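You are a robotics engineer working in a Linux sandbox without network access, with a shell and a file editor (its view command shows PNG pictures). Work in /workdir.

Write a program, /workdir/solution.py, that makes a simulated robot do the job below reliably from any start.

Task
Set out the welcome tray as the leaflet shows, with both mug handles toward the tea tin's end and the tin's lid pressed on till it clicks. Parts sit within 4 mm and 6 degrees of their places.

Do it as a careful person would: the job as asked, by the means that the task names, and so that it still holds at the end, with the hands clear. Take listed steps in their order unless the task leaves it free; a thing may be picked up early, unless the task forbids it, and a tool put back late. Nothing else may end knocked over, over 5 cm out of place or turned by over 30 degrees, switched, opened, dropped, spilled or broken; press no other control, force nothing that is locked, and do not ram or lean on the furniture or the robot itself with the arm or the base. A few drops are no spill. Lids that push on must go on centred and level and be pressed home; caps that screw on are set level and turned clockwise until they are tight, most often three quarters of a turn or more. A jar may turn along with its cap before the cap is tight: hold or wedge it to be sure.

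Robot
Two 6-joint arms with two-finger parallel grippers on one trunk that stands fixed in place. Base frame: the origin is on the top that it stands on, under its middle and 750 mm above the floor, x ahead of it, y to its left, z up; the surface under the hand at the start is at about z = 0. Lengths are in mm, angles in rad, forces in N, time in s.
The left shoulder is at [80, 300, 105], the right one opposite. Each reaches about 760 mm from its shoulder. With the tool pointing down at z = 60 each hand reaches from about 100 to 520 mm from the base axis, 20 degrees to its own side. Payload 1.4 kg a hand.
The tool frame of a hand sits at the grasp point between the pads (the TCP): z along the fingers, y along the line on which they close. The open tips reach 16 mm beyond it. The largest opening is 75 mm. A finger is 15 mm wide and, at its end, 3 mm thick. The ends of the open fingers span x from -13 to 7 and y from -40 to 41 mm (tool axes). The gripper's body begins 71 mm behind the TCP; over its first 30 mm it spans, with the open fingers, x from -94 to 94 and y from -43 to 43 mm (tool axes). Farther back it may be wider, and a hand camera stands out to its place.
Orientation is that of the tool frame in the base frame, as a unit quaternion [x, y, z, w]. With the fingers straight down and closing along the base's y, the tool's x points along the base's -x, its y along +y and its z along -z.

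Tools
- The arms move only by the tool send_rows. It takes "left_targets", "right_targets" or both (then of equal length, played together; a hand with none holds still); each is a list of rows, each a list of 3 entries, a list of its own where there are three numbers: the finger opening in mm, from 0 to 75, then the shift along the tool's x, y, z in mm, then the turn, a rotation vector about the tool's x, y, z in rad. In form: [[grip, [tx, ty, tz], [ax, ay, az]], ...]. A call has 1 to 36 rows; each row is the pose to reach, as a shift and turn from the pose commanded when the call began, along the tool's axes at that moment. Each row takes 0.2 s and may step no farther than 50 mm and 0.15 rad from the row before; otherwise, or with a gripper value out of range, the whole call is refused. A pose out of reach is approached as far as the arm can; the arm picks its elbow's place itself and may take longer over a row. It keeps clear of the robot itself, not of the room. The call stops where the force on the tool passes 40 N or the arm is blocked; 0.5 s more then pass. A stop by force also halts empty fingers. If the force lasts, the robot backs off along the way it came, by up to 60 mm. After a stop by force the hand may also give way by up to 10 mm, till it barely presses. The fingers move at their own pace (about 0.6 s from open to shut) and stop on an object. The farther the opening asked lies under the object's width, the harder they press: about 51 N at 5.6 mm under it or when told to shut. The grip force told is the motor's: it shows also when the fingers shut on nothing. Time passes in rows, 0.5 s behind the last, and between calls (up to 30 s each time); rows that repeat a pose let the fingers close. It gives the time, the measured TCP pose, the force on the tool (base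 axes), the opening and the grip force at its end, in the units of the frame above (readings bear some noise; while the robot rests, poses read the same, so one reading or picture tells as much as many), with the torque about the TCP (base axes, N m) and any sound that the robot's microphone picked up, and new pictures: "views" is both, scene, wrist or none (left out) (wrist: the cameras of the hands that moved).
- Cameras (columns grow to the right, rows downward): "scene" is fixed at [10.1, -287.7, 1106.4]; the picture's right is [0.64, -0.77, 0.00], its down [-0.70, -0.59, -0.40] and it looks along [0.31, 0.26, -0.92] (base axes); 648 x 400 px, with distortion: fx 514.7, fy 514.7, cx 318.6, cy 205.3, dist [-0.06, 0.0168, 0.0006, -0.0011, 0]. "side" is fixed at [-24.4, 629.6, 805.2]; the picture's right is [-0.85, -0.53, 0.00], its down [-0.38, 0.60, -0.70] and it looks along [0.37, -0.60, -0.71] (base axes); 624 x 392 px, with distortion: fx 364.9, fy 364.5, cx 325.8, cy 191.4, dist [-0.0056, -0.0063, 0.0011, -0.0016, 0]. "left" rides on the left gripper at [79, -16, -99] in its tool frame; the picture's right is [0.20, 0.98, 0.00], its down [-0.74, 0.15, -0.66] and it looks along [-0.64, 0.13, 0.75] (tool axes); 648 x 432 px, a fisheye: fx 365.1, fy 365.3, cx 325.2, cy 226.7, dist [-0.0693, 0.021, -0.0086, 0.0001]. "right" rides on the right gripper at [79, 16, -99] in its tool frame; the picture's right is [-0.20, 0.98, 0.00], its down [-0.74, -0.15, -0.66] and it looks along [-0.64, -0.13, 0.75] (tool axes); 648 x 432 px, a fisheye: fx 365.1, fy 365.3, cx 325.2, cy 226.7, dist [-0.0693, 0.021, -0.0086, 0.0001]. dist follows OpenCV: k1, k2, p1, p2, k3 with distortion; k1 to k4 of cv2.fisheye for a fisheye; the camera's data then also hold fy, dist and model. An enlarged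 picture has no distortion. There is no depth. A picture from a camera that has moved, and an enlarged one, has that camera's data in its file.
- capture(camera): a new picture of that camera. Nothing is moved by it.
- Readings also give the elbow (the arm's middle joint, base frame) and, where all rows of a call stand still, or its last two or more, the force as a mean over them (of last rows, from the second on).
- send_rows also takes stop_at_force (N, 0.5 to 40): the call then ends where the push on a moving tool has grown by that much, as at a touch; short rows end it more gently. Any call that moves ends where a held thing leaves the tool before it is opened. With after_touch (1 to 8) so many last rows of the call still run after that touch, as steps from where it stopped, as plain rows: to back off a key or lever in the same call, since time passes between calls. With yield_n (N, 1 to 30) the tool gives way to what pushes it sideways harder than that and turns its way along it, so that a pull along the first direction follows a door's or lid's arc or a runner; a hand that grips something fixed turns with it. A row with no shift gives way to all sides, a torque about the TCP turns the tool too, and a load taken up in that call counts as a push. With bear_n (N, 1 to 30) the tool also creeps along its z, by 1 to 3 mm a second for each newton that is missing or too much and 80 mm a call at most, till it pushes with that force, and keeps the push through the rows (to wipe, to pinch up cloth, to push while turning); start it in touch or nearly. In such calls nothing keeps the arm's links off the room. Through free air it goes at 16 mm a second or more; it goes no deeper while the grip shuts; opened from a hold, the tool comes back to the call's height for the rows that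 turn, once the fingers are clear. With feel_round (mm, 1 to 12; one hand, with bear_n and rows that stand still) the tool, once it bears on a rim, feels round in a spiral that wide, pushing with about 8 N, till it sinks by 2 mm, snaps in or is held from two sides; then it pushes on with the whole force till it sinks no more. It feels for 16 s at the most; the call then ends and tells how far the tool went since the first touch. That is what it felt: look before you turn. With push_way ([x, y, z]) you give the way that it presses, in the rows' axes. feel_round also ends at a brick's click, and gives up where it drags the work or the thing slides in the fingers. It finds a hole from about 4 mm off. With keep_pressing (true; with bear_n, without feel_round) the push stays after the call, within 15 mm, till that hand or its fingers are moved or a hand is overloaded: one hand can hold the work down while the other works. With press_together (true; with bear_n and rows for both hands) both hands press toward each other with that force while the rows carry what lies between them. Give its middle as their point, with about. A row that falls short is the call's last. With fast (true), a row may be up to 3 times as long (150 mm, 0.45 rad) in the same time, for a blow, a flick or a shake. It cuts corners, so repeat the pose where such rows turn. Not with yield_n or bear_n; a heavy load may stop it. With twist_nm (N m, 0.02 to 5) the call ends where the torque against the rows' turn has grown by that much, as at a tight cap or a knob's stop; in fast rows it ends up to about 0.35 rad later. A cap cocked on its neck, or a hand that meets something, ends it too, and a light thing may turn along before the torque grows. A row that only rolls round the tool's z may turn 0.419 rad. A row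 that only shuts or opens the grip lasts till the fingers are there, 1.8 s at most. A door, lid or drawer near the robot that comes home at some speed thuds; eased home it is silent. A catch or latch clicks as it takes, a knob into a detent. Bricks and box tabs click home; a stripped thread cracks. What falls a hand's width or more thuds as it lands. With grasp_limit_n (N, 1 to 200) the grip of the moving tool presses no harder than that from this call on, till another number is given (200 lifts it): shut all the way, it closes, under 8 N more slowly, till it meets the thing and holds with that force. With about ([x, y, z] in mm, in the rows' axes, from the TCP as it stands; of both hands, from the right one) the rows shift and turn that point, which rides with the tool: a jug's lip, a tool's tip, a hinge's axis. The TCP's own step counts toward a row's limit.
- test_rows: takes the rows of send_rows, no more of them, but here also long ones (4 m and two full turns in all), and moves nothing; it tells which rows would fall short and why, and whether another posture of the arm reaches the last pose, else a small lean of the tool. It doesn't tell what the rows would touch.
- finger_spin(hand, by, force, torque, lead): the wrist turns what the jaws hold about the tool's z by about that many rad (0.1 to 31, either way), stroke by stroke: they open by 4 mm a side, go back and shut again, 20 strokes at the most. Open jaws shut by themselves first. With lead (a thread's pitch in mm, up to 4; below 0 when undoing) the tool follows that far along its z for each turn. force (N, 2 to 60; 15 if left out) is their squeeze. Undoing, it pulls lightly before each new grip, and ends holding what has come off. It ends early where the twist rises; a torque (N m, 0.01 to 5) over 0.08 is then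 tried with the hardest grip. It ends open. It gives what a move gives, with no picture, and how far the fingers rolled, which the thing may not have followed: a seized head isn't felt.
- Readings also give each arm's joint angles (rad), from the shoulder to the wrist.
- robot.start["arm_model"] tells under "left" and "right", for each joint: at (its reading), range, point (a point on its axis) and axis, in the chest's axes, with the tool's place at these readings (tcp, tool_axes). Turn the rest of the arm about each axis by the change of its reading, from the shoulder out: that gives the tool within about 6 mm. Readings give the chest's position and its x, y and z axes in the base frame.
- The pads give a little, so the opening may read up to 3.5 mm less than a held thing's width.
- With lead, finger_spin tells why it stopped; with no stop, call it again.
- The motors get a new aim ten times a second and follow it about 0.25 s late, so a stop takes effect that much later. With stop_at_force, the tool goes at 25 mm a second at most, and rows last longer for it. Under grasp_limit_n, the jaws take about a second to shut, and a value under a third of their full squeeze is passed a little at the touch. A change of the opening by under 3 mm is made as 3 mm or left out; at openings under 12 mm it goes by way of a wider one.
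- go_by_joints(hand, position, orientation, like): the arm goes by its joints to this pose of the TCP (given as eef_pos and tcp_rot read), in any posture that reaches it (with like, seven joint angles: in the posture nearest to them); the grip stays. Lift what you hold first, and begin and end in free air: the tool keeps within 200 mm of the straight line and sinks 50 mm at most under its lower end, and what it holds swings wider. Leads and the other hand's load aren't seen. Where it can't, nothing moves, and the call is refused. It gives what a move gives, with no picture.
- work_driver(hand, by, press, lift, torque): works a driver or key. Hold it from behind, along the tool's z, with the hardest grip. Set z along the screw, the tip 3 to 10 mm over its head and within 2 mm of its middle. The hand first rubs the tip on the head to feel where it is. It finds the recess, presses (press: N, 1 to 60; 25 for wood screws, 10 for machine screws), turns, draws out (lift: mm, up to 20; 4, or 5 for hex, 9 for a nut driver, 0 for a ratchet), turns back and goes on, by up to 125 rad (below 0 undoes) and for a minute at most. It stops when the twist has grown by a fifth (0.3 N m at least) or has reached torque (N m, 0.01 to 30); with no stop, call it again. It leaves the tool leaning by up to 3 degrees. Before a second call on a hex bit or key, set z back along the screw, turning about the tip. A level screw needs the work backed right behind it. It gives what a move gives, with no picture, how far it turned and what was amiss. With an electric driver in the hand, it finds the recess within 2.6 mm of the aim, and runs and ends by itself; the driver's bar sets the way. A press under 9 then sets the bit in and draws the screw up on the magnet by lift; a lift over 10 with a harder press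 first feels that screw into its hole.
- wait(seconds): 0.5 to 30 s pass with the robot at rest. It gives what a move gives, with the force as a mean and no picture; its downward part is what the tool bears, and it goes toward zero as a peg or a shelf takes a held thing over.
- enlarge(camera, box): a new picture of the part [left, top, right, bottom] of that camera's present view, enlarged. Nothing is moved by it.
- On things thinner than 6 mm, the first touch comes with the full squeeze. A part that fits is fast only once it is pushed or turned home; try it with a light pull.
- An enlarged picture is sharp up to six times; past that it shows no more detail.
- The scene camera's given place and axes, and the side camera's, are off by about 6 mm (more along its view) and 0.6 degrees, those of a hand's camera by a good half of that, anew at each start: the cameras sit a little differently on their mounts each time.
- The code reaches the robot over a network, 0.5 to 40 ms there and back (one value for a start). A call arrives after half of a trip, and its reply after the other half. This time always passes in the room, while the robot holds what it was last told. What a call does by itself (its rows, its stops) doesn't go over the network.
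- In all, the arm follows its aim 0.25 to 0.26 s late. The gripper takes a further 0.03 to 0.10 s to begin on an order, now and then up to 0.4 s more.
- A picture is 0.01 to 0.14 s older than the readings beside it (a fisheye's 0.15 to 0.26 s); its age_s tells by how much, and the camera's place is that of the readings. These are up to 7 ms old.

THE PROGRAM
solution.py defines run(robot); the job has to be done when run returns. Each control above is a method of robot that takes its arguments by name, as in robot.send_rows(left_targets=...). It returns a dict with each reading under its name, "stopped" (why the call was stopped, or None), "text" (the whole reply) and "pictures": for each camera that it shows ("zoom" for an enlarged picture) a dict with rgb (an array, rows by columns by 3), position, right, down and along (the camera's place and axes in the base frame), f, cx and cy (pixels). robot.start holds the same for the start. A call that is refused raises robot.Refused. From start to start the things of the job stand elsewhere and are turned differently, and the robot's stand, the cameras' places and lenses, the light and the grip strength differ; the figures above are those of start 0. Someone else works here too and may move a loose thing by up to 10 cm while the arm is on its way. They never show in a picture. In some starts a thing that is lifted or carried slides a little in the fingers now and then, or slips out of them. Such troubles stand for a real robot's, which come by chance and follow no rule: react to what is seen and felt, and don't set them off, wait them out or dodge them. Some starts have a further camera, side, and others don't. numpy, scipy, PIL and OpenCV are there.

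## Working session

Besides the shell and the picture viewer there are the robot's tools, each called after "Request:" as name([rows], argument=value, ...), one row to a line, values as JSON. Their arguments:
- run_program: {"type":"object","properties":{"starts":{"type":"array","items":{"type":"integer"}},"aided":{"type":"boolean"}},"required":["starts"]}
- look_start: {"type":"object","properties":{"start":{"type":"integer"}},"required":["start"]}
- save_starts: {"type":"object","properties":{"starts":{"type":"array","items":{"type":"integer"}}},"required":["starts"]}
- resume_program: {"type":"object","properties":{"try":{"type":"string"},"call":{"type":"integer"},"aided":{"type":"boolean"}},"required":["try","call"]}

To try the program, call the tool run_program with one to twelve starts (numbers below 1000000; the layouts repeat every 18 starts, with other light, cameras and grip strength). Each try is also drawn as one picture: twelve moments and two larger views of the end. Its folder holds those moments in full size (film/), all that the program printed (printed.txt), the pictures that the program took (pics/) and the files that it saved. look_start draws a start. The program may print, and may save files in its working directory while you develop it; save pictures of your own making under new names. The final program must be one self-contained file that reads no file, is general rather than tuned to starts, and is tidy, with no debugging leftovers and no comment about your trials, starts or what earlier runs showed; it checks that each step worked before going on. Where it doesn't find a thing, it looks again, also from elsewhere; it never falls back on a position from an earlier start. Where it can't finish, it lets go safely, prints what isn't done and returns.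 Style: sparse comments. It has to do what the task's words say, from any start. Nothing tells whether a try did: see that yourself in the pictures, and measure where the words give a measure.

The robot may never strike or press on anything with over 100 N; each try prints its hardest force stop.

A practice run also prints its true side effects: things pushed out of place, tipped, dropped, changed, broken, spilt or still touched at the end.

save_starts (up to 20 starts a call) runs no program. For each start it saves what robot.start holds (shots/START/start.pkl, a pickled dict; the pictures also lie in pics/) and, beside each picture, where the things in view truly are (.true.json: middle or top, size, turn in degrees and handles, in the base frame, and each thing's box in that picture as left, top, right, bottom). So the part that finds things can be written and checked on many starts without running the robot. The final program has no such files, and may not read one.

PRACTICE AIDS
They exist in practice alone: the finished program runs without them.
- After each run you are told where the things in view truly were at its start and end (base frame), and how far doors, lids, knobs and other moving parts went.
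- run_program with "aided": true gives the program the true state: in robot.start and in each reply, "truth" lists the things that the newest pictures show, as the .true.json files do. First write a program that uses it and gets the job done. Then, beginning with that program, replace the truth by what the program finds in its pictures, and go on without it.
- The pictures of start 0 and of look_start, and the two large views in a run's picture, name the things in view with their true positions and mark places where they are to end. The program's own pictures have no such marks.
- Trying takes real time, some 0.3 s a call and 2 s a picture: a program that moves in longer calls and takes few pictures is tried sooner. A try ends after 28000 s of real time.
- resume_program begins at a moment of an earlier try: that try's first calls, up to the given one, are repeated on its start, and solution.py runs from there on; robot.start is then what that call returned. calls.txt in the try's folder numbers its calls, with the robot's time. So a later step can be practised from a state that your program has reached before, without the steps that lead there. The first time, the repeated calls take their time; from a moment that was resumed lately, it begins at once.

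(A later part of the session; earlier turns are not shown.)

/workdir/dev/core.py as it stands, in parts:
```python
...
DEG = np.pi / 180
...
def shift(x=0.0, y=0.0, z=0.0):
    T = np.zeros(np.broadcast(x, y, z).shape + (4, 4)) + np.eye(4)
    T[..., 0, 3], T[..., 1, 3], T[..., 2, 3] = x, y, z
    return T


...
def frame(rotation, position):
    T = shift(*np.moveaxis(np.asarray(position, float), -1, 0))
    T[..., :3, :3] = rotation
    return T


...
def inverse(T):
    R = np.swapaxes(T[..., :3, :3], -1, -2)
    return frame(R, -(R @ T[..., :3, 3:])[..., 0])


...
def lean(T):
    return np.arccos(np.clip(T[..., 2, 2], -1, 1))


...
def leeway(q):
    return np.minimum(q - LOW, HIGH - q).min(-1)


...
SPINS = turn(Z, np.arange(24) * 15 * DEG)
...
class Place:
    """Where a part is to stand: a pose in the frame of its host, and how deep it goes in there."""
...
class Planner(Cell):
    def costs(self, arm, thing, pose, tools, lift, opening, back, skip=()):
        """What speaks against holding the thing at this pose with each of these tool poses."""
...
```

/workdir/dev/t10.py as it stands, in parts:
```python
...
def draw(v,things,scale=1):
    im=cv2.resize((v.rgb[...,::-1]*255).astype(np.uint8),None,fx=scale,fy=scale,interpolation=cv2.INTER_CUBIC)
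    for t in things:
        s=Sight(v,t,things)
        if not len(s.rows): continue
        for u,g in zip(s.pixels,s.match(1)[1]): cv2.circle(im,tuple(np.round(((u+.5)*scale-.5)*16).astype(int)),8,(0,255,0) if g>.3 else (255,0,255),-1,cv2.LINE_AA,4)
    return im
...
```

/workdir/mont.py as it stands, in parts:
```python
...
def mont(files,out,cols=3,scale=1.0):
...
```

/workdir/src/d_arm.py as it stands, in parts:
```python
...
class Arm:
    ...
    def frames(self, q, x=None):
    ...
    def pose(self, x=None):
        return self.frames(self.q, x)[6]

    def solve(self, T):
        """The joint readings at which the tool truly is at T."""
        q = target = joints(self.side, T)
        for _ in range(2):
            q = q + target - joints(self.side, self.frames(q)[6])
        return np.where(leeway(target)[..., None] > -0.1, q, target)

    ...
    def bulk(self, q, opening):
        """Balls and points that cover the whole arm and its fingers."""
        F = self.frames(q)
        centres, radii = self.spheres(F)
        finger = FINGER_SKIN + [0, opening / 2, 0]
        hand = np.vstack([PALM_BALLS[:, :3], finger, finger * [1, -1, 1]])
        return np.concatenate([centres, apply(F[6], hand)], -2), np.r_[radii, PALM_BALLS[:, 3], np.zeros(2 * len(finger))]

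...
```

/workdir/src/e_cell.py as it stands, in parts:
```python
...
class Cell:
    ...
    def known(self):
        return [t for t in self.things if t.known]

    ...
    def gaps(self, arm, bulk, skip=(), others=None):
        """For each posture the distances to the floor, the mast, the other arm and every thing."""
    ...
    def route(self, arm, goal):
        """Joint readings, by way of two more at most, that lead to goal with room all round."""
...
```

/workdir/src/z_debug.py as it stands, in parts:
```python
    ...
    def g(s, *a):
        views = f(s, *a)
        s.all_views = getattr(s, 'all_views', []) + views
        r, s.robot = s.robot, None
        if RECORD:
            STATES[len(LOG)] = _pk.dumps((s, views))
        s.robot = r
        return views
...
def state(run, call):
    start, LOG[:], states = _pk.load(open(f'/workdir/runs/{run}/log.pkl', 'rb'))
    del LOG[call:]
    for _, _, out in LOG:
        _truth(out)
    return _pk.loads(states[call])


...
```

View /workdir/runs/012_start7/film.png

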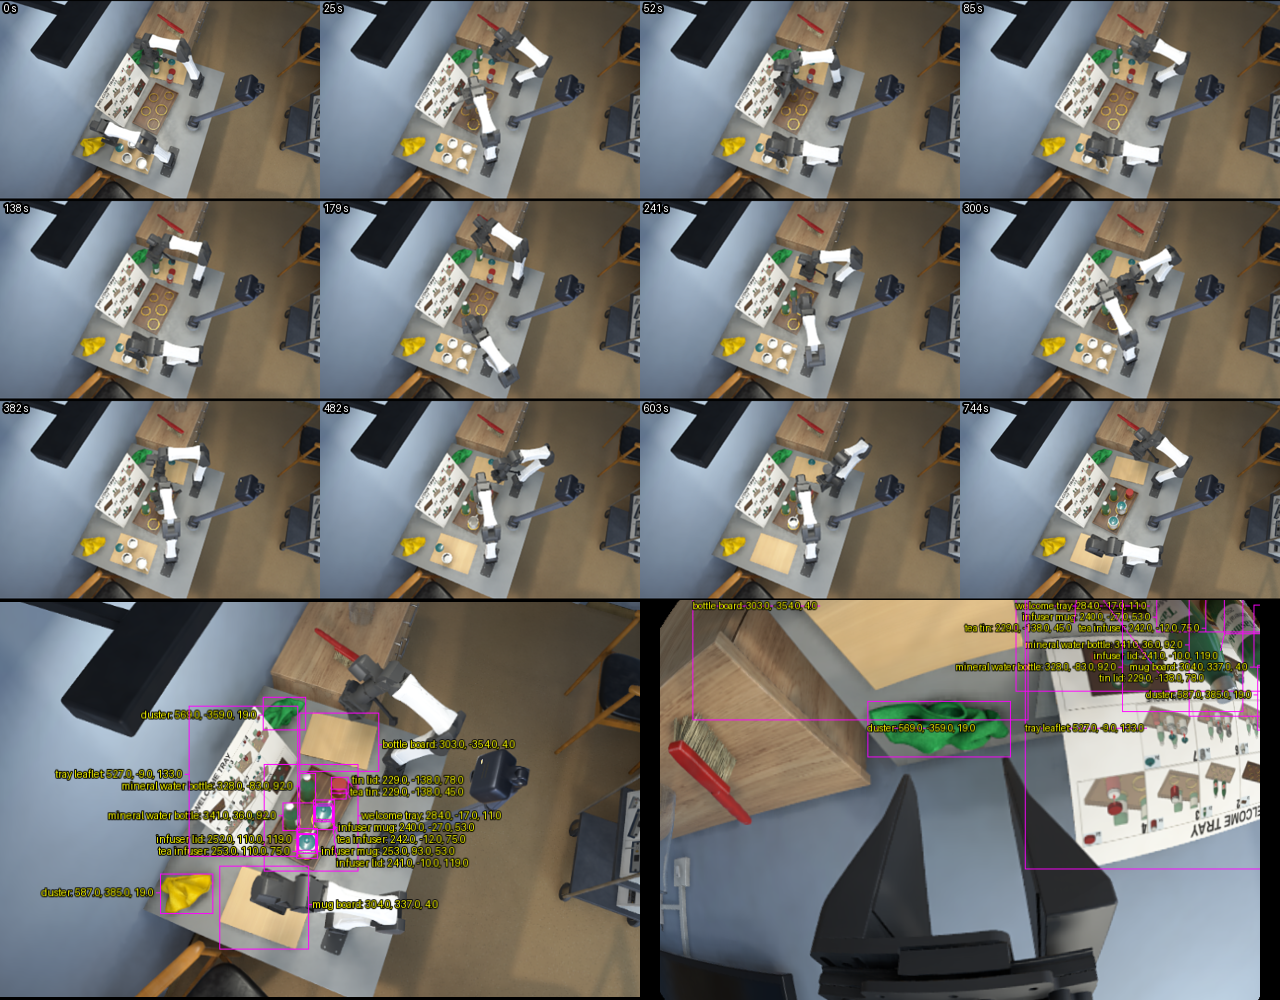

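```bash
cd /workdir && free -m; ls -la --time-style=full-iso runs/012_start7/pics | awk '{print $7,$9}' | sed -n '4p;60p;120p;180p;240p;280p'; ls -la --time-style=full-iso runs/012_start6/pics | awk '{print $7,$9}' | sed -n '4p;60p;120p;$p'; grep -v "settle" runs/012_start7/notes.txt | sed 's/| lead.*//' | awk '/follow/{f=f" "$3$4"/"$5"/"$6; next}{print $0" #"f; f=""}' | cut -c1-230
```

```text
               total        used        free      shared  buff/cache   available
Mem:            3984         341        3491          13         372        3643
Swap:              0           0           0
00:00:00.000000000 000_left.json
00:00:00.000000000 095_left.json
00:00:00.000000000 200_left.json
00:00:00.000000000 307_left.json
00:00:00.000000000 407_right.json
00:00:00.000000000 471_right.json
00:00:00.000000000 000_left.json
00:00:00.000000000 095_left.json
00:00:00.000000000 203_left.json
00:00:00.000000000 342_right.png
52 survey tray true [284.0, -17.0, 11.0] 0 err [-5.2 -2.6  2. ] -0.2 #
52 survey leaflet true [527.0, -9.0, 133.0] 0 err [-26.5  -2.1   3. ] 59.4 #
52 survey board true [304.0, 337.0, 4.0] 0 err [-5.  -2.5  0.4] 0.0 #
52 survey board true [303.0, -354.0, 4.0] 0 err [-5.3 -3.2  0.7] 0.0 #
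52 survey bottle true [396.0, -296.0, 90.0] 0 err [-6.1 -3.2 -0.3] 0.3 #
52 survey bottle true [415.0, -419.0, 90.0] 0 err [-5.7 -5.2 -0.5] 0.2 #
52 survey tin true [268.0, -261.0, 43.0] 0 err [-5.3 -3.   0.1] 0.2 #
52 survey tin lid true [277.0, -339.0, 16.0] 0 err [-5.4 -3.2 -0.4] 0.1 #
52 survey infuser lid true [310.0, -423.0, 24.0] 0 err [-5.6 -3.9 -1.1] 0.1 #
52 survey infuser lid true [407.0, 342.0, 24.0] 0 err [-5.4 -3.2 -1.5] 0.1 #
52 survey mug true [215.0, 279.0, 51.0] 0 err [-5.3 -1.9 -0.9] -0.7 #
52 survey mug true [211.0, 391.0, 51.0] 0 err [-5.1 -2.7  0.1] -0.6 #
52 survey infuser true [324.0, 388.0, 43.0] 0 err [-5.6 -2.4 -1.3] 0.2 #
52 survey infuser true [329.0, 288.0, 43.0] 0 err [-5.2 -1.7 -1. ] 0.2 #
52 plan bottle -0.6 right direct [ 1.1 -2.3 96.2 57.4 -0.6 -4.1] 2 #
59 approach bottle true [396.0, -296.0, 90.0] 0 err [-6.3 -4.3 -0.5] 0.1  # bottle0.52/123/1 bottle0.55/130/1
62 approach bottle true [396.0, -296.0, 90.0] 0 err [-6.2 -4.1 -0.5] 0.2  # bottle0.54/148/1
63 width bottle 26.5 #
69 lifted bottle true [397.0, -296.0, 115.0] 1 err [-6.4 -4.2  1.2] -0.2  # bottle0.55/118/2 tray0.67/988/2
74 hover bottle true [344.0, 39.0, 119.0] 0 err [-6.  -2.4 -0.5] 0.8 | miss [-0.   1.3 26.4] 0.7 0.0 | host [-5.  -2.4  2.1] -0.2  # bottle0.65/241/2 tray0.68/1107/2
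78 hover bottle true [342.0, 38.0, 108.0] 0 err [-5.1 -3.4 -0.6] 0.5 | miss [-1.  -0.6 15.4] 0.4 0.0 | host [-4.9 -2.3  2.1] -0.2  # bottle0.65/242/2 tray0.69/1123/2
86 down bottle true [341.0, 36.0, 92.0] 0 err [-5.8 -2.6 -0.2] 0.1 | miss [-2.2 -1.3 -0.2] 0.0 0.0 | host [-4.8 -2.3  2.1] -0.2  # bottle0.64/219/2
92 released bottle true [341.0, 36.0, 92.0] 0 err [-4.9 -2.6 -0.1] 0.3 | miss [-1.7 -1.1 -0.2] 0.3 0.0 | host [-4.8 -2.3  2.1] -0.2  # bottle0.62/247/2
92 plan bottle -0.6 right direct [-18.9   6.2  87.6  57.6   1.5   0.6] 2 #
100 approach bottle true [415.0, -419.0, 90.0] 0 err [-6.2 -5.8 -0.7] 0.2  # bottle0.57/126/1 bottle0.59/132/1
104 approach bottle true [415.0, -419.0, 90.0] 0 err [-6.3 -5.7 -0.7] 0.2  # bottle0.52/148/1
105 width bottle 26.5 #
111 lifted bottle true [416.0, -422.0, 116.0] 1 err [-5.1 -5.4  0.5] 0.1  # bottle0.59/179/2 tray0.69/821/2
116 hover bottle true [330.0, -82.0, 121.0] 1 err [-5.7 -2.9  0.1] -0.7 | miss [-0.1 -0.4 28.9] 0.2 0.0 | host [-5.2 -2.4  2.2] -0.1  # bottle0.62/243/2 tray0.71/1133/2
120 hover bottle true [330.0, -81.0, 107.0] 0 err [-5.3 -3.2  0.4] 0.1 | miss [ 0.3  0.3 15.2] 0.0 0.0 | host [-5.1 -2.4  2.2] -0.1  # bottle0.62/250/2 tray0.7/1157/2
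127 down bottle true [329.0, -82.0, 92.0] 0 err [-5.9 -2.5 -0.1] 0.3 | miss [-1.5 -0.1 -0.3] 0.2 0.0 | host [-5.1 -2.4  2.2] -0.1  # bottle0.58/228/2
133 released bottle true [328.0, -83.0, 92.0] 0 err [-4.5 -2.5  0.3] 0.6 | miss [-0.4 -0.2  0.1] 0.6 0.0 | host [-5.  -2.4  2.2] -0.1  # bottle0.61/255/2
133 plan tin 0.1 right direct [ 11.7 -20.4 134.2  47.6   2.    4.4] 3 #
141 approach tin true [268.0, -261.0, 43.0] 0 err [-6.3 -2.8  0.3] 0.1  # tin0.61/167/1 tinlid/0.62/97 tin0.62/168/1
144 approach tin true [268.0, -261.0, 43.0] 0 err [-6.3 -2.9  0.3] 0.1  # tin0.58/178/1
145 width tin 50.3 #
151 lifted tin true [269.0, -260.0, 68.0] 0 err [-5.8 -2.8  0. ] 0.2  # tin0.58/200/2 tray0.71/1030/2
155 hover tin true [230.0, -136.0, 74.0] 0 err [-4.9 -2.4  0.7] 0.1 | miss [ 1.4  0.6 29.5] 0.2 0.0 | host [-5.2 -2.3  2.2] -0.1  # tin0.52/224/2 tray0.65/1223/2
160 hover tin true [228.0, -136.0, 60.0] 0 err [-4.9 -2.7 -0.1] 0.2 | miss [-0.8  0.4 14.6] 0.1 0.0 | host [-5.  -2.4  2.2] -0.2  # tin0.55/221/2 tray0.64/1179/2
168 down tin true [229.0, -137.0, 45.0] 0 err [-5.6 -3.4  0.5] 0.6 | miss [-0.7 -1.3  0.3] 0.5 0.0 | host [-5.  -2.4  2.2] -0.2  # tin0.53/193/2
174 released tin true [229.0, -137.0, 45.0] 0 err [-5.4 -3.3  0.6] 0.5 | miss [-0.4 -1.1  0.4] 0.5 0.0 | host [-5.  -2.5  2.2] -0.2  # tin0.63/253/2
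174 plan tin lid 6.1 right direct [-10.5 -16.6 139.4  38.5   0.2  -2.9] 3 #
181 approach tin lid true [277.0, -339.0, 16.0] 0 err [-5.6 -3.8 -0.6] 0.1  # tinlid/0.63/96 infuserlid/0.58/51 tinlid/0.58/77
184 approach tin lid true [277.0, -339.0, 16.0] 0 err [-5.5 -3.6 -0.6] 0.1  # tinlid/0.62/98
185 width tin lid 53.0 #
191 lifted tin lid true [279.0, -341.0, 40.0] 0 err [-5.6 -2.4  0.7] 0.3  # tinlid/0.62/76 tray0.69/468/2 tin0.51/94/2
195 hover tin lid true [229.0, -137.0, 108.0] 0 err [-5.6 -3.3 -0. ] 0.3 | miss [ 0.   0.2 29.4] 0.5 0.0 | host [-5.7 -3.5  0.6] 0.2  # tinlid/0.51/125 tray0.67/1108/2 tin0.59/206/2
200 hover tin lid true [228.0, -137.0, 92.0] 0 err [-4.8 -3.   0.3] 0.3 | miss [-0.2  0.6 13.6] 0.1 0.0 | host [-5.7 -3.5  0.6] 0.2  # tinlid/0.52/126 tray0.66/1092/2 tin0.59/153/2
207 down tin lid true [229.0, -138.0, 79.0] 0 err [-6.5 -2.1  0. ] 0.1 | miss [-0.9  0.4  0.4] 0.2 0.0 | host [-5.7 -2.5  0.6] 0.2  # tinlid/0.34/125
213 released tin lid true [229.0, -138.0, 79.0] 0 err [-5.7 -2.6  0.5] 0.5 | miss [-0.2  0.   0.9] 0.4 0.0 | host [-5.6 -2.6  0.6] 0.2  # tinlid/0.45/168
217 press 6 [-0.6 -0.7 -1.2] #
218 press 11 [-1.4 -1.  -2.2] #
219 press 16 [-2.1 -1.1 -2.6] #
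220 STOP/SOUND None snap #
220 press 21 [-2.6 -1.5 -4.1] #
222 plan mug 3.4 left direct [ -7.7 -30.2 135.5  57.8   2.4  20.4] 4 #
229 approach mug true [215.0, 279.0, 51.0] 0 err [-5.7 -2.  -0.3] -0.9  # mug0.6/266/1 mug0.61/236/1 infuser0.55/177/1 infuser0.48/132/1 mug0.54/272/1
232 approach mug true [215.0, 279.0, 51.0] 0 err [-5.8 -2.1 -0.4] -1.0  # mug0.48/275/1
233 width mug 67.1 #
239 lifted mug true [216.0, 280.0, 76.0] 0 err [-5.3 -2.   1.1] -1.0  # mug0.47/248/2 tray0.66/1278/2
243 hover mug true [243.0, -25.0, 81.0] 1 err [-4.8 -3.5  0.7] -0.9 | miss [ 2.6  1.6 29. ] 0.2 0.4 | host [-5.4 -2.7  2.1] -0.3  # mug0.47/381/2 tray0.67/1015/2
249 hover mug true [240.0, -26.0, 67.0] 0 err [-4.8 -3.5  0.7] -0.6 | miss [ 0.   0.6 15. ] 0.1 0.4 | host [-5.5 -2.8  2.1] -0.2  # mug0.49/386/2 tray0.68/1021/2
258 down mug true [240.0, -27.0, 53.0] 0 err [-5.4 -3.1  0.6] -0.1 | miss [-0.6  0.2  0.9] 0.3 0.2 | host [-5.5 -2.8  2.1] -0.2  # mug0.5/364/2
264 released mug true [240.0, -27.0, 53.0] 0 err [-5.8 -3.4  0.7] 0.0 | miss [-1.1 -0.1  1.1] 0.4 0.3 | host [-5.5 -2.7  2.1] -0.2  # mug0.55/435/2
264 plan mug 2.1 left direct [ 17.6 -20.9 130.4  66.8   2.   76.1] 3 #
271 approach mug true [211.0, 391.0, 51.0] 0 err [-5.4 -2.3 -0.1] -0.6  # mug0.69/258/1 infuser0.58/130/1 infuser0.55/189/1 mug0.67/261/1
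274 approach mug true [211.0, 391.0, 51.0] 0 err [-5.3 -2.5 -0.1] -0.6  # mug0.56/265/1
276 width mug 66.7 #
282 lifted mug true [212.0, 389.0, 77.0] 1 err [-5.1 -2.9  0.8] -0.5  # mug0.53/328/2 tray0.66/743/2
287 hover mug true [254.0, 92.0, 82.0] 1 err [-6.  -3.4  1.5] -0.1 | miss [ 0.2 -1.1 30.8] 0.4 0.1 | host [-5.8 -2.5  2.1] -0.3  # mug0.54/415/2 tray0.66/924/2
293 hover mug true [253.0, 92.0, 67.0] 1 err [-5.  -3.3  1.2] -0.2 | miss [-0.1 -1.  15.5] 0.2 0.0 | host [-5.7 -2.2  2.1] -0.2  # mug0.53/417/2 tray0.67/881/2
300 down mug true [253.0, 93.0, 53.0] 0 err [-5.7 -3.   1. ] -0.4 | miss [-0.6  0.6  1.5] 0.6 0.2 | host [-5.7 -2.2  2.1] -0.2  # mug0.53/391/2
306 released mug true [253.0, 93.0, 53.0] 0 err [-6.3 -3.7  1.1] -0.3 | miss [-1.  -0.   1.6] 0.7 0.1 | host [-5.7 -2.2  2.1] -0.2  # mug0.6/419/2
306 plan infuser 3.3 left direct [ -3.9  -6.8 119.   50.7  -2.    3.9] 3 #
313 approach infuser true [329.0, 289.0, 43.0] 0 err [-5.8 -3.3 -1.3] 0.2  # infuser0.65/232/1 infuserlid/0.58/59 infuser0.65/237/1 infuser0.66/234/1
316 approach infuser true [329.0, 289.0, 43.0] 0 err [-5.8 -3.7 -1.2] 0.2  # infuser0.63/236/1
317 width infuser 52.3 #
323 lifted infuser true [328.0, 287.0, 69.0] 0 err [-5.2 -3.4  0.3] 0.6  # infuser0.55/260/2 tray0.71/778/2 mug0.66/183/2
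327 hover infuser true [241.0, -12.0, 148.0] 0 err [-5.2 -2.8  0.5] 0.2 | miss [-0.3  0.7 73.3] 0.1 0.0 | host [-5.5 -3.5  0.3] -0.0  # infuser0.54/332/2 tray0.7/919/2 mug0.64/340/2
332 hover infuser true [240.0, -13.0, 134.0] 0 err [-5.2 -2.3  0.4] 0.5 | miss [-1.8  0.  59.1] 0.4 0.0 | host [-5.3 -3.2  0.4] -0.1  # infuser0.56/335/2 tray0.7/916/2 mug0.63/334/2
339 down infuser true [242.0, -12.0, 75.0] 0 err [-6.6 -2.8  0.5] 0.2 | miss [-1.   0.7  0.2] 0.4 0.0 | host [-5.3 -3.2  0.4] -0.1  # infuser0.58/262/2
345 released infuser true [242.0, -12.0, 75.0] 0 err [-5.9 -2.6  1. ] 0.7 | miss [-0.6  0.6  0.7] 0.6 0.0 | host [-5.3 -3.3  0.4] -0.1  # infuser0.56/335/2
345 plan infuser 3.0 left direct [ 17.8  -5.3 117.6  50.2  -3.5  -2. ] 3 #
353 approach infuser true [324.0, 388.0, 43.0] 0 err [-5.  -2.7 -1.3] 0.2  # infuser0.65/231/1 infuserlid/0.59/95 infuser0.66/233/1
357 approach infuser true [324.0, 388.0, 43.0] 0 err [-5.  -3.  -1.4] 0.2  # infuser0.69/236/1
358 width infuser 52.3 #
364 lifted infuser true [325.0, 388.0, 67.0] 0 err [-5.2 -3.5 -0.3] 0.6  # infuser0.58/264/2 tray0.7/496/2 mug0.66/147/2
368 hover infuser true [254.0, 106.0, 148.0] 0 err [-5.  -2.5  0.2] 0.5 | miss [-0.5 -1.1 73.2] 0.2 0.0 | host [-5.3 -3.4  0.1] -0.1  # infuser0.59/322/2 tray0.69/917/2 mug0.63/320/2
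373 hover infuser true [254.0, 107.0, 136.0] 1 err [-4.7 -2.7 -0. ] -0.5 | miss [-0.  -0.5 60.9] 0.1 0.0 | host [-5.2 -3.4  0.2] -0.1  # infuser0.6/324/2 tray0.68/909/2 mug0.6/322/2
379 down infuser true [253.0, 110.0, 75.0] 0 err [-4.9 -3.1 -0.2] 0.3 | miss [-1.3  2.3 -0.3] 0.2 0.0 | host [-5.3 -3.4  0.1] -0.1  # infuser0.58/252/2
385 released infuser true [253.0, 110.0, 75.0] 0 err [-4.7 -3.1 -0.1] 0.5 | miss [-1.2  2.3 -0.1] 0.4 0.0 | host [-5.3 -3.3  0.1] -0.1  # infuser0.62/310/2
385 plan infuser lid 0.1 left direct [  5.9  12.4 109.   41.1  -3.4  -1.4] 3 #
392 approach infuser lid true [407.0, 342.0, 24.0] 0 err [-5.6 -2.9 -1.3] 0.0  # infuserlid/0.55/132 infuserlid/0.56/130
396 approach infuser lid true [407.0, 342.0, 24.0] 0 err [-5.5 -3.6 -1.4] 0.0  # infuserlid/0.58/123
397 width infuser lid 16.8 #
403 lifted infuser lid true [407.0, 342.0, 48.0] 0 err [-5.1 -3.6 -1. ] 0.5  # infuserlid/0.6/136 tray0.64/498/2 mug0.63/142/2 infuser0.6/137/2
407 hover infuser lid true [241.0, -13.0, 144.0] 1 err [-5.2 -2.7 -0.1] -0.8 | miss [-0.8 -1.  24.9] 0.5 0.0 | host [-5.6 -2.8  0.3] 0.3  # infuserlid/0.51/175 tray0.7/930/2 mug0.62/276/2 infuser0.54/267/2
412 hover infuser lid true [240.0, -12.0, 130.0] 0 err [-4.2 -2.7  0.6] 0.2 | miss [-1.1 -0.4 11.6] 0.1 0.0 | host [-5.3 -2.5  0.3] 0.3  # infuserlid/0.52/173 tray0.7/935/2 mug0.62/280/2 infuser0.53/233/2
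418 down infuser lid true [241.0, -10.0, 119.0] 0 err [-4.4 -3.2 -0. ] 0.4 | miss [-0.3  1.1 -0.1] 0.1 0.0 | host [-5.3 -2.5  0.3] 0.3  # infuserlid/0.5/165
424 released infuser lid true [241.0, -10.0, 119.0] 0 err [-4.9 -3.9  0.2] 0.2 | miss [-0.7  0.6  0.1] 0.2 0.0 | host [-5.3 -2.5  0.3] 0.3  # infuserlid/0.5/211
424 plan infuser lid 0.4 right direct [-26.9 -12.9 135.7  28.2   3.2   4.3] 4 #
432 approach infuser lid true [310.0, -423.0, 24.0] 0 err [-5.8 -4.4 -0.9] 0.1  # infuserlid/0.51/125 infuserlid/0.51/126
436 approach infuser lid true [310.0, -423.0, 24.0] 0 err [-5.5 -4.  -1. ] 0.1  # infuserlid/0.51/121
437 width infuser lid 16.4 #
443 lifted infuser lid true [310.0, -424.0, 49.0] 0 err [-5.9 -4.5 -0.6] 0.3  # infuserlid/0.53/130 tray0.67/491/2 mug0.69/137/2 infuser0.52/146/2
443 TROUBLE no free way for the right arm #
446 lifted infuser lid true [310.0, -424.0, 49.0] 0 err [-5.6 -4.4 -0.3] 0.5  # infuserlid/0.53/126 tray0.67/494/2 mug0.71/138/2 infuser0.52/146/2
446 TROUBLE no free way for the right arm #
449 lifted infuser lid true [311.0, -424.0, 50.0] 0 err [-6.2 -4.7 -0.9] 0.6  # infuserlid/0.54/126 tray0.67/492/2 mug0.69/138/2 infuser0.52/146/2
454 hover infuser lid true [255.0, 110.0, 143.0] 1 err [-5.5 -2.5  0.2] -0.0 | miss [ 1.2 -0.4 24.5] 0.7 0.0 | host [-5.  -2.4  0. ] 0.3  # infuserlid/0.59/170 tray0.66/716/2 mug0.63/288/2 infuser0.48/294/2
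459 hover infuser lid true [254.0, 110.0, 130.0] 0 err [-5.1 -2.3  0.2] 0.3 | miss [ 0.7 -0.1 11.5] 0.1 0.0 | host [-5.  -2.4  0.1] 0.3  # infuserlid/0.6/170 tray0.65/719/2 mug0.62/300/2 infuser0.53/262/2
466 down infuser lid true [253.0, 110.0, 119.0] 0 err [-5.3 -2.2 -0.4] 0.5 | miss [-0.6 -0.  -0.2] 0.2 0.0 | host [-5.  -2.4  0. ] 0.3  # infuserlid/0.56/163
472 released infuser lid true [252.0, 110.0, 119.0] 0 err [-4.5 -2.4 -0.6] 0.1 | miss [-0.7 -0.1 -0.3] 0.4 0.0 | host [-5.  -2.4  0. ] 0.3  # infuserlid/0.48/207
```

```bash
cd /workdir && head -14 runs/012_start9/notes.txt; cat > dev/t13.py <<'E'
from t10 import *
j,V=state(sys.argv[1],int(sys.argv[2]));V=j.all_views
print([v.rgb.shape for v in V])
j,_=state(sys.argv[1],int(sys.argv[3]))
mont([cv2.resize(draw(v,[t for t in j.known()]),(648,432)) for v in j.all_views[8:17]],'v/a.png',3,1)
E
python3 dev/t13.py 012_start9 51 55
```

```text
51 survey tray true [337.0, 63.0, 11.0] 0 err [1.2 2.9 2.1] -0.6
51 survey leaflet true [629.0, 67.0, 133.0] 0 err [-19.7   1.9   3.1] 59.0
51 survey board true [357.0, 379.0, 4.0] 0 err [2.5 3.3 0.8] 0.0
51 survey board true [355.0, -275.0, 4.0] 0 err [-0.9  2.5  0.9] 0.1
51 survey bottle true [465.0, -195.0, 90.0] 0 err [ 3.  -1.6 -3.5] 0.6
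51 survey bottle true [473.0, -312.0, 90.0] 0 err [ 5.9 -7.3 -7.9] 2.4
51 survey tin true [327.0, -179.0, 43.0] 0 err [ 0.5  0.1 -2.1] 0.5
51 survey tin lid true [265.0, -255.0, 16.0] 0 err [-4.  -7.7 -8. ] 2.1
51 survey infuser lid true [460.0, 379.0, 24.0] 0 err [ 3.4  3.6 -1.8] 0.1
51 survey infuser lid MISSING
51 survey mug true [265.0, 325.0, 51.0] 0 err [ 2.3  5.5 -1.6] -0.0
51 survey mug true [266.0, 436.0, 51.0] 0 err [ 1.5 10.7  1.6] 0.8
51 survey infuser true [380.0, 329.0, 43.0] 0 err [ 3.   5.5 -2.7] 0.2
51 survey infuser true [379.0, 429.0, 43.0] 0 err [ 3.6  6.6 -2. ] 0.0
[(398, 648, 3), (432, 648, 3), (432, 648, 3), (432, 648, 3), (432, 648, 3), (432, 648, 3), (432, 648, 3), (432, 648, 3), (432, 648, 3), (432, 648, 3), (432, 648, 3), (432, 648, 3), (432, 648, 3), (432, 648, 3), (432, 648, 3), (398, 648, 3), (398, 648, 3)]
```

View /workdir/v/a.png

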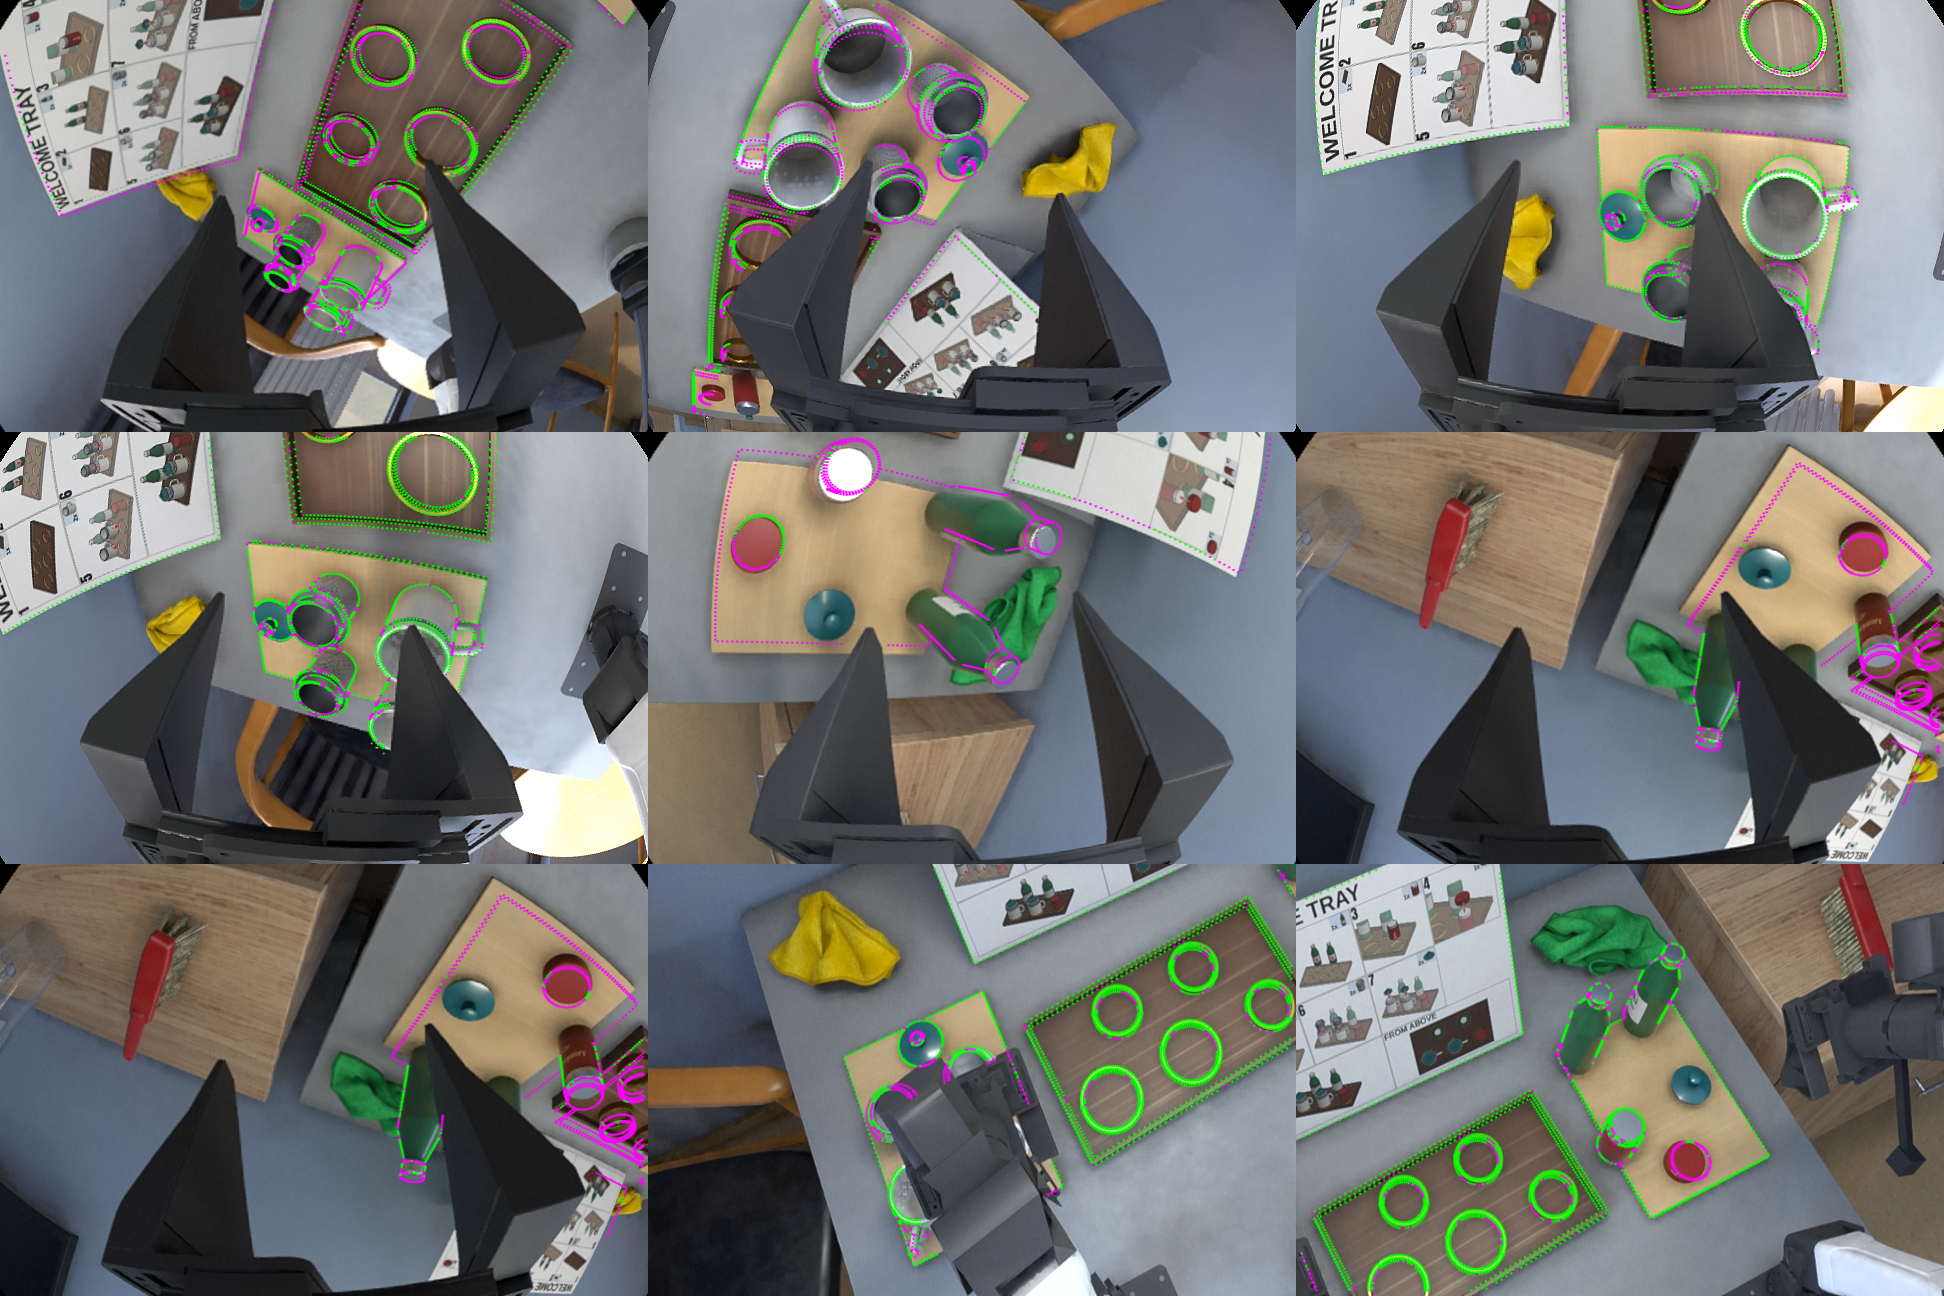

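```bash
cd /workdir && cat > dev/t14.py <<'E'
from t10 import *
j,V=state('012_start7',443);arm=j.arms[1];thing=arm.held
inf=[t for t in j.done if t.kind=='infuser'][1];place=Place(inf,shift(z=62.7),7)
tools = place.pose() @ SPINS @ inverse(thing.pose()) @ arm.pose()
cost = j.costs(arm, thing, place.pose(), tools, place.depth + 18, arm.hold.opening, arm.hold.back)
goal=arm.solve(shift(z=27)@tools[cost.argmin()])
print(arm.q/DEG,goal/DEG,j.arms[0].q/DEG,j.arms[0].pose()[:3,3])
names=['floor','mast','arm']+[x.kind for x in j.known() if x is not thing];print(names)
P=np.linspace(arm.target,goal,12);print(j.gaps(arm,j.bulk(arm,P)).round())
for k in range(4):
    t0=time.time()
    try: r=j.route(arm,goal);print(np.array(r)/DEG,arm.frames(np.array(r))[6][:,:3,3])
    except Trouble as e: print(e)
    print(time.time()-t0)
E
python3 dev/t14.py; grep settle runs/012_start7/notes.txt | awk '{print $3}' | sort | uniq -c
```

```text
[-26.8 -14.4 130.9  34.8   3.3   4.3] [66.8 27.2 61.8 62.5  0.9 -0.6] [-31.  -50.3 115.2  76.1   9.1  -7.1] [145.7 207.1 215.3]
['floor', 'mast', 'arm', 'tray', 'leaflet', 'board', 'board', 'bottle', 'bottle', 'tin', 'tin lid', 'infuser lid', 'mug', 'mug', 'infuser', 'infuser']
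[[ 8. 60. 60. 60. 60. 60. 25. 60. 60. 60. 60. 60. 60. 60. 60. 60.]
 [23. 60. 60. 60. 60. 60. 40. 60. 60. 60. 60. 60. 60. 60. 60. 60.]
 [36. 60. 60. 60. 60. 60. 53. 60. 60. 60. 60. 60. 60. 60. 60. 60.]
 [48. 60. 60. 60. 60. 60. 60. 60. 60. 60. 60. 60. 60. 60. 60. 60.]
 [59. 60. 60. 60. 38. 60. 60. 60. 60. 60. 60. 60. 60. 60. 60. 60.]
 [60. 60. 60. 60. 20. 60. 60. 60. 60. 60. 60. 60. 60. 60. 60. 60.]
 [60. 60. 60. 60. 28. 60. 60. 60. 41. 60. 60. 60. 60. 60. 60. 60.]
 [60. 60. 60. 60. 45. 60. 60. 60. 21. 60. 60. 60. 60. 60. 60. 60.]
 [60. 60. 60. 60. 60. 60. 60. 28. 14. 60. 60. 60. 60. 60. 60. 60.]
 [60. 60. 60. 60. 60. 60. 60. -5. 47. 60. 60. 54. 56. 60. 60. 55.]
 [60. 60. 60. 60. 60. 60. 60. -2. 60. 60. 60. 46. 51. 32. 21. 49.]
 [60. 48. 34. 60. 60. 60. 60. 60. 60. 60. 60. 60. 60. 35. 21. 60.]]
no free way for the right arm
8.83786916732788
no free way for the right arm
8.703615427017212
no free way for the right arm
8.254390478134155
no free way for the right arm
8.335493087768555
     45 0
     21 1
      4 2
      1 3
```

```bash
cd /workdir && cat >> dev/t14.py <<'E'
E
sed -i 's/for k in range(4):/for k in range(0):/' dev/t14.py && cat >> dev/t14.py <<'E'
for z in (180,220):
  for x in (230,280):
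    T=arm.frames(goal)[6];T=shift(x,0,z)@frame(T[:3,:3],[0,0,0]);v=arm.solve(T);print(x,z,v/DEG,leeway(v).round(2)*100)
    P=np.vstack([np.linspace(arm.target,v,8),np.linspace(v,goal,8)]);G=j.gaps(arm,j.bulk(arm,P)).round();print([(names[g.argmin()],int(g.min())) for g in G], (lean(arm.frames(P)[6]@inverse(arm.pose())@thing.pose())/DEG).max())
E
python3 dev/t14.py | tail -8
```

```text
230 180 [62.   3.6 88.3 59.7 -1.  -5. ] 49.0
[('floor', 8), ('floor', 26), ('floor', 43), ('leaflet', 57), ('bottle', 43), ('bottle', -7), ('bottle', 1), ('infuser lid', 13), ('infuser lid', 13), ('infuser lid', 13), ('infuser lid', 16), ('infuser lid', 28), ('infuser', 33), ('infuser', 30), ('infuser', 26), ('infuser', 21)] 0.4304513539194298
280 180 [ 54.6   9.6  81.5  60.9  -4.1 -11.7] 47.0
[('floor', 8), ('floor', 27), ('floor', 45), ('leaflet', 53), ('leaflet', 52), ('bottle', -1), ('bottle', -6), ('bottle', 14), ('bottle', 14), ('bottle', 10), ('bottle', 10), ('bottle', 15), ('bottle', 23), ('infuser', 28), ('infuser', 24), ('infuser', 21)] 0.5320985533259006
230 220 [62.   6.3 75.9 69.5 -1.  -5. ] 32.0
[('floor', 8), ('floor', 32), ('floor', 56), ('floor', 60), ('bottle', 43), ('bottle', -8), ('bottle', 10), ('infuser lid', 53), ('infuser lid', 53), ('infuser lid', 47), ('infuser lid', 41), ('infuser lid', 42), ('infuser lid', 48), ('infuser', 40), ('infuser', 31), ('infuser', 21)] 0.4305075054131995
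280 220 [ 54.6  12.7  68.2  71.1  -4.1 -11.7] 28.999999999999996
[('floor', 8), ('floor', 34), ('floor', 58), ('leaflet', 57), ('floor', 60), ('bottle', 12), ('bottle', -4), ('bottle', 24), ('bottle', 24), ('bottle', 17), ('bottle', 17), ('bottle', 22), ('bottle', 29), ('bottle', 37), ('infuser', 30), ('infuser', 21)] 0.5322484928448673
```

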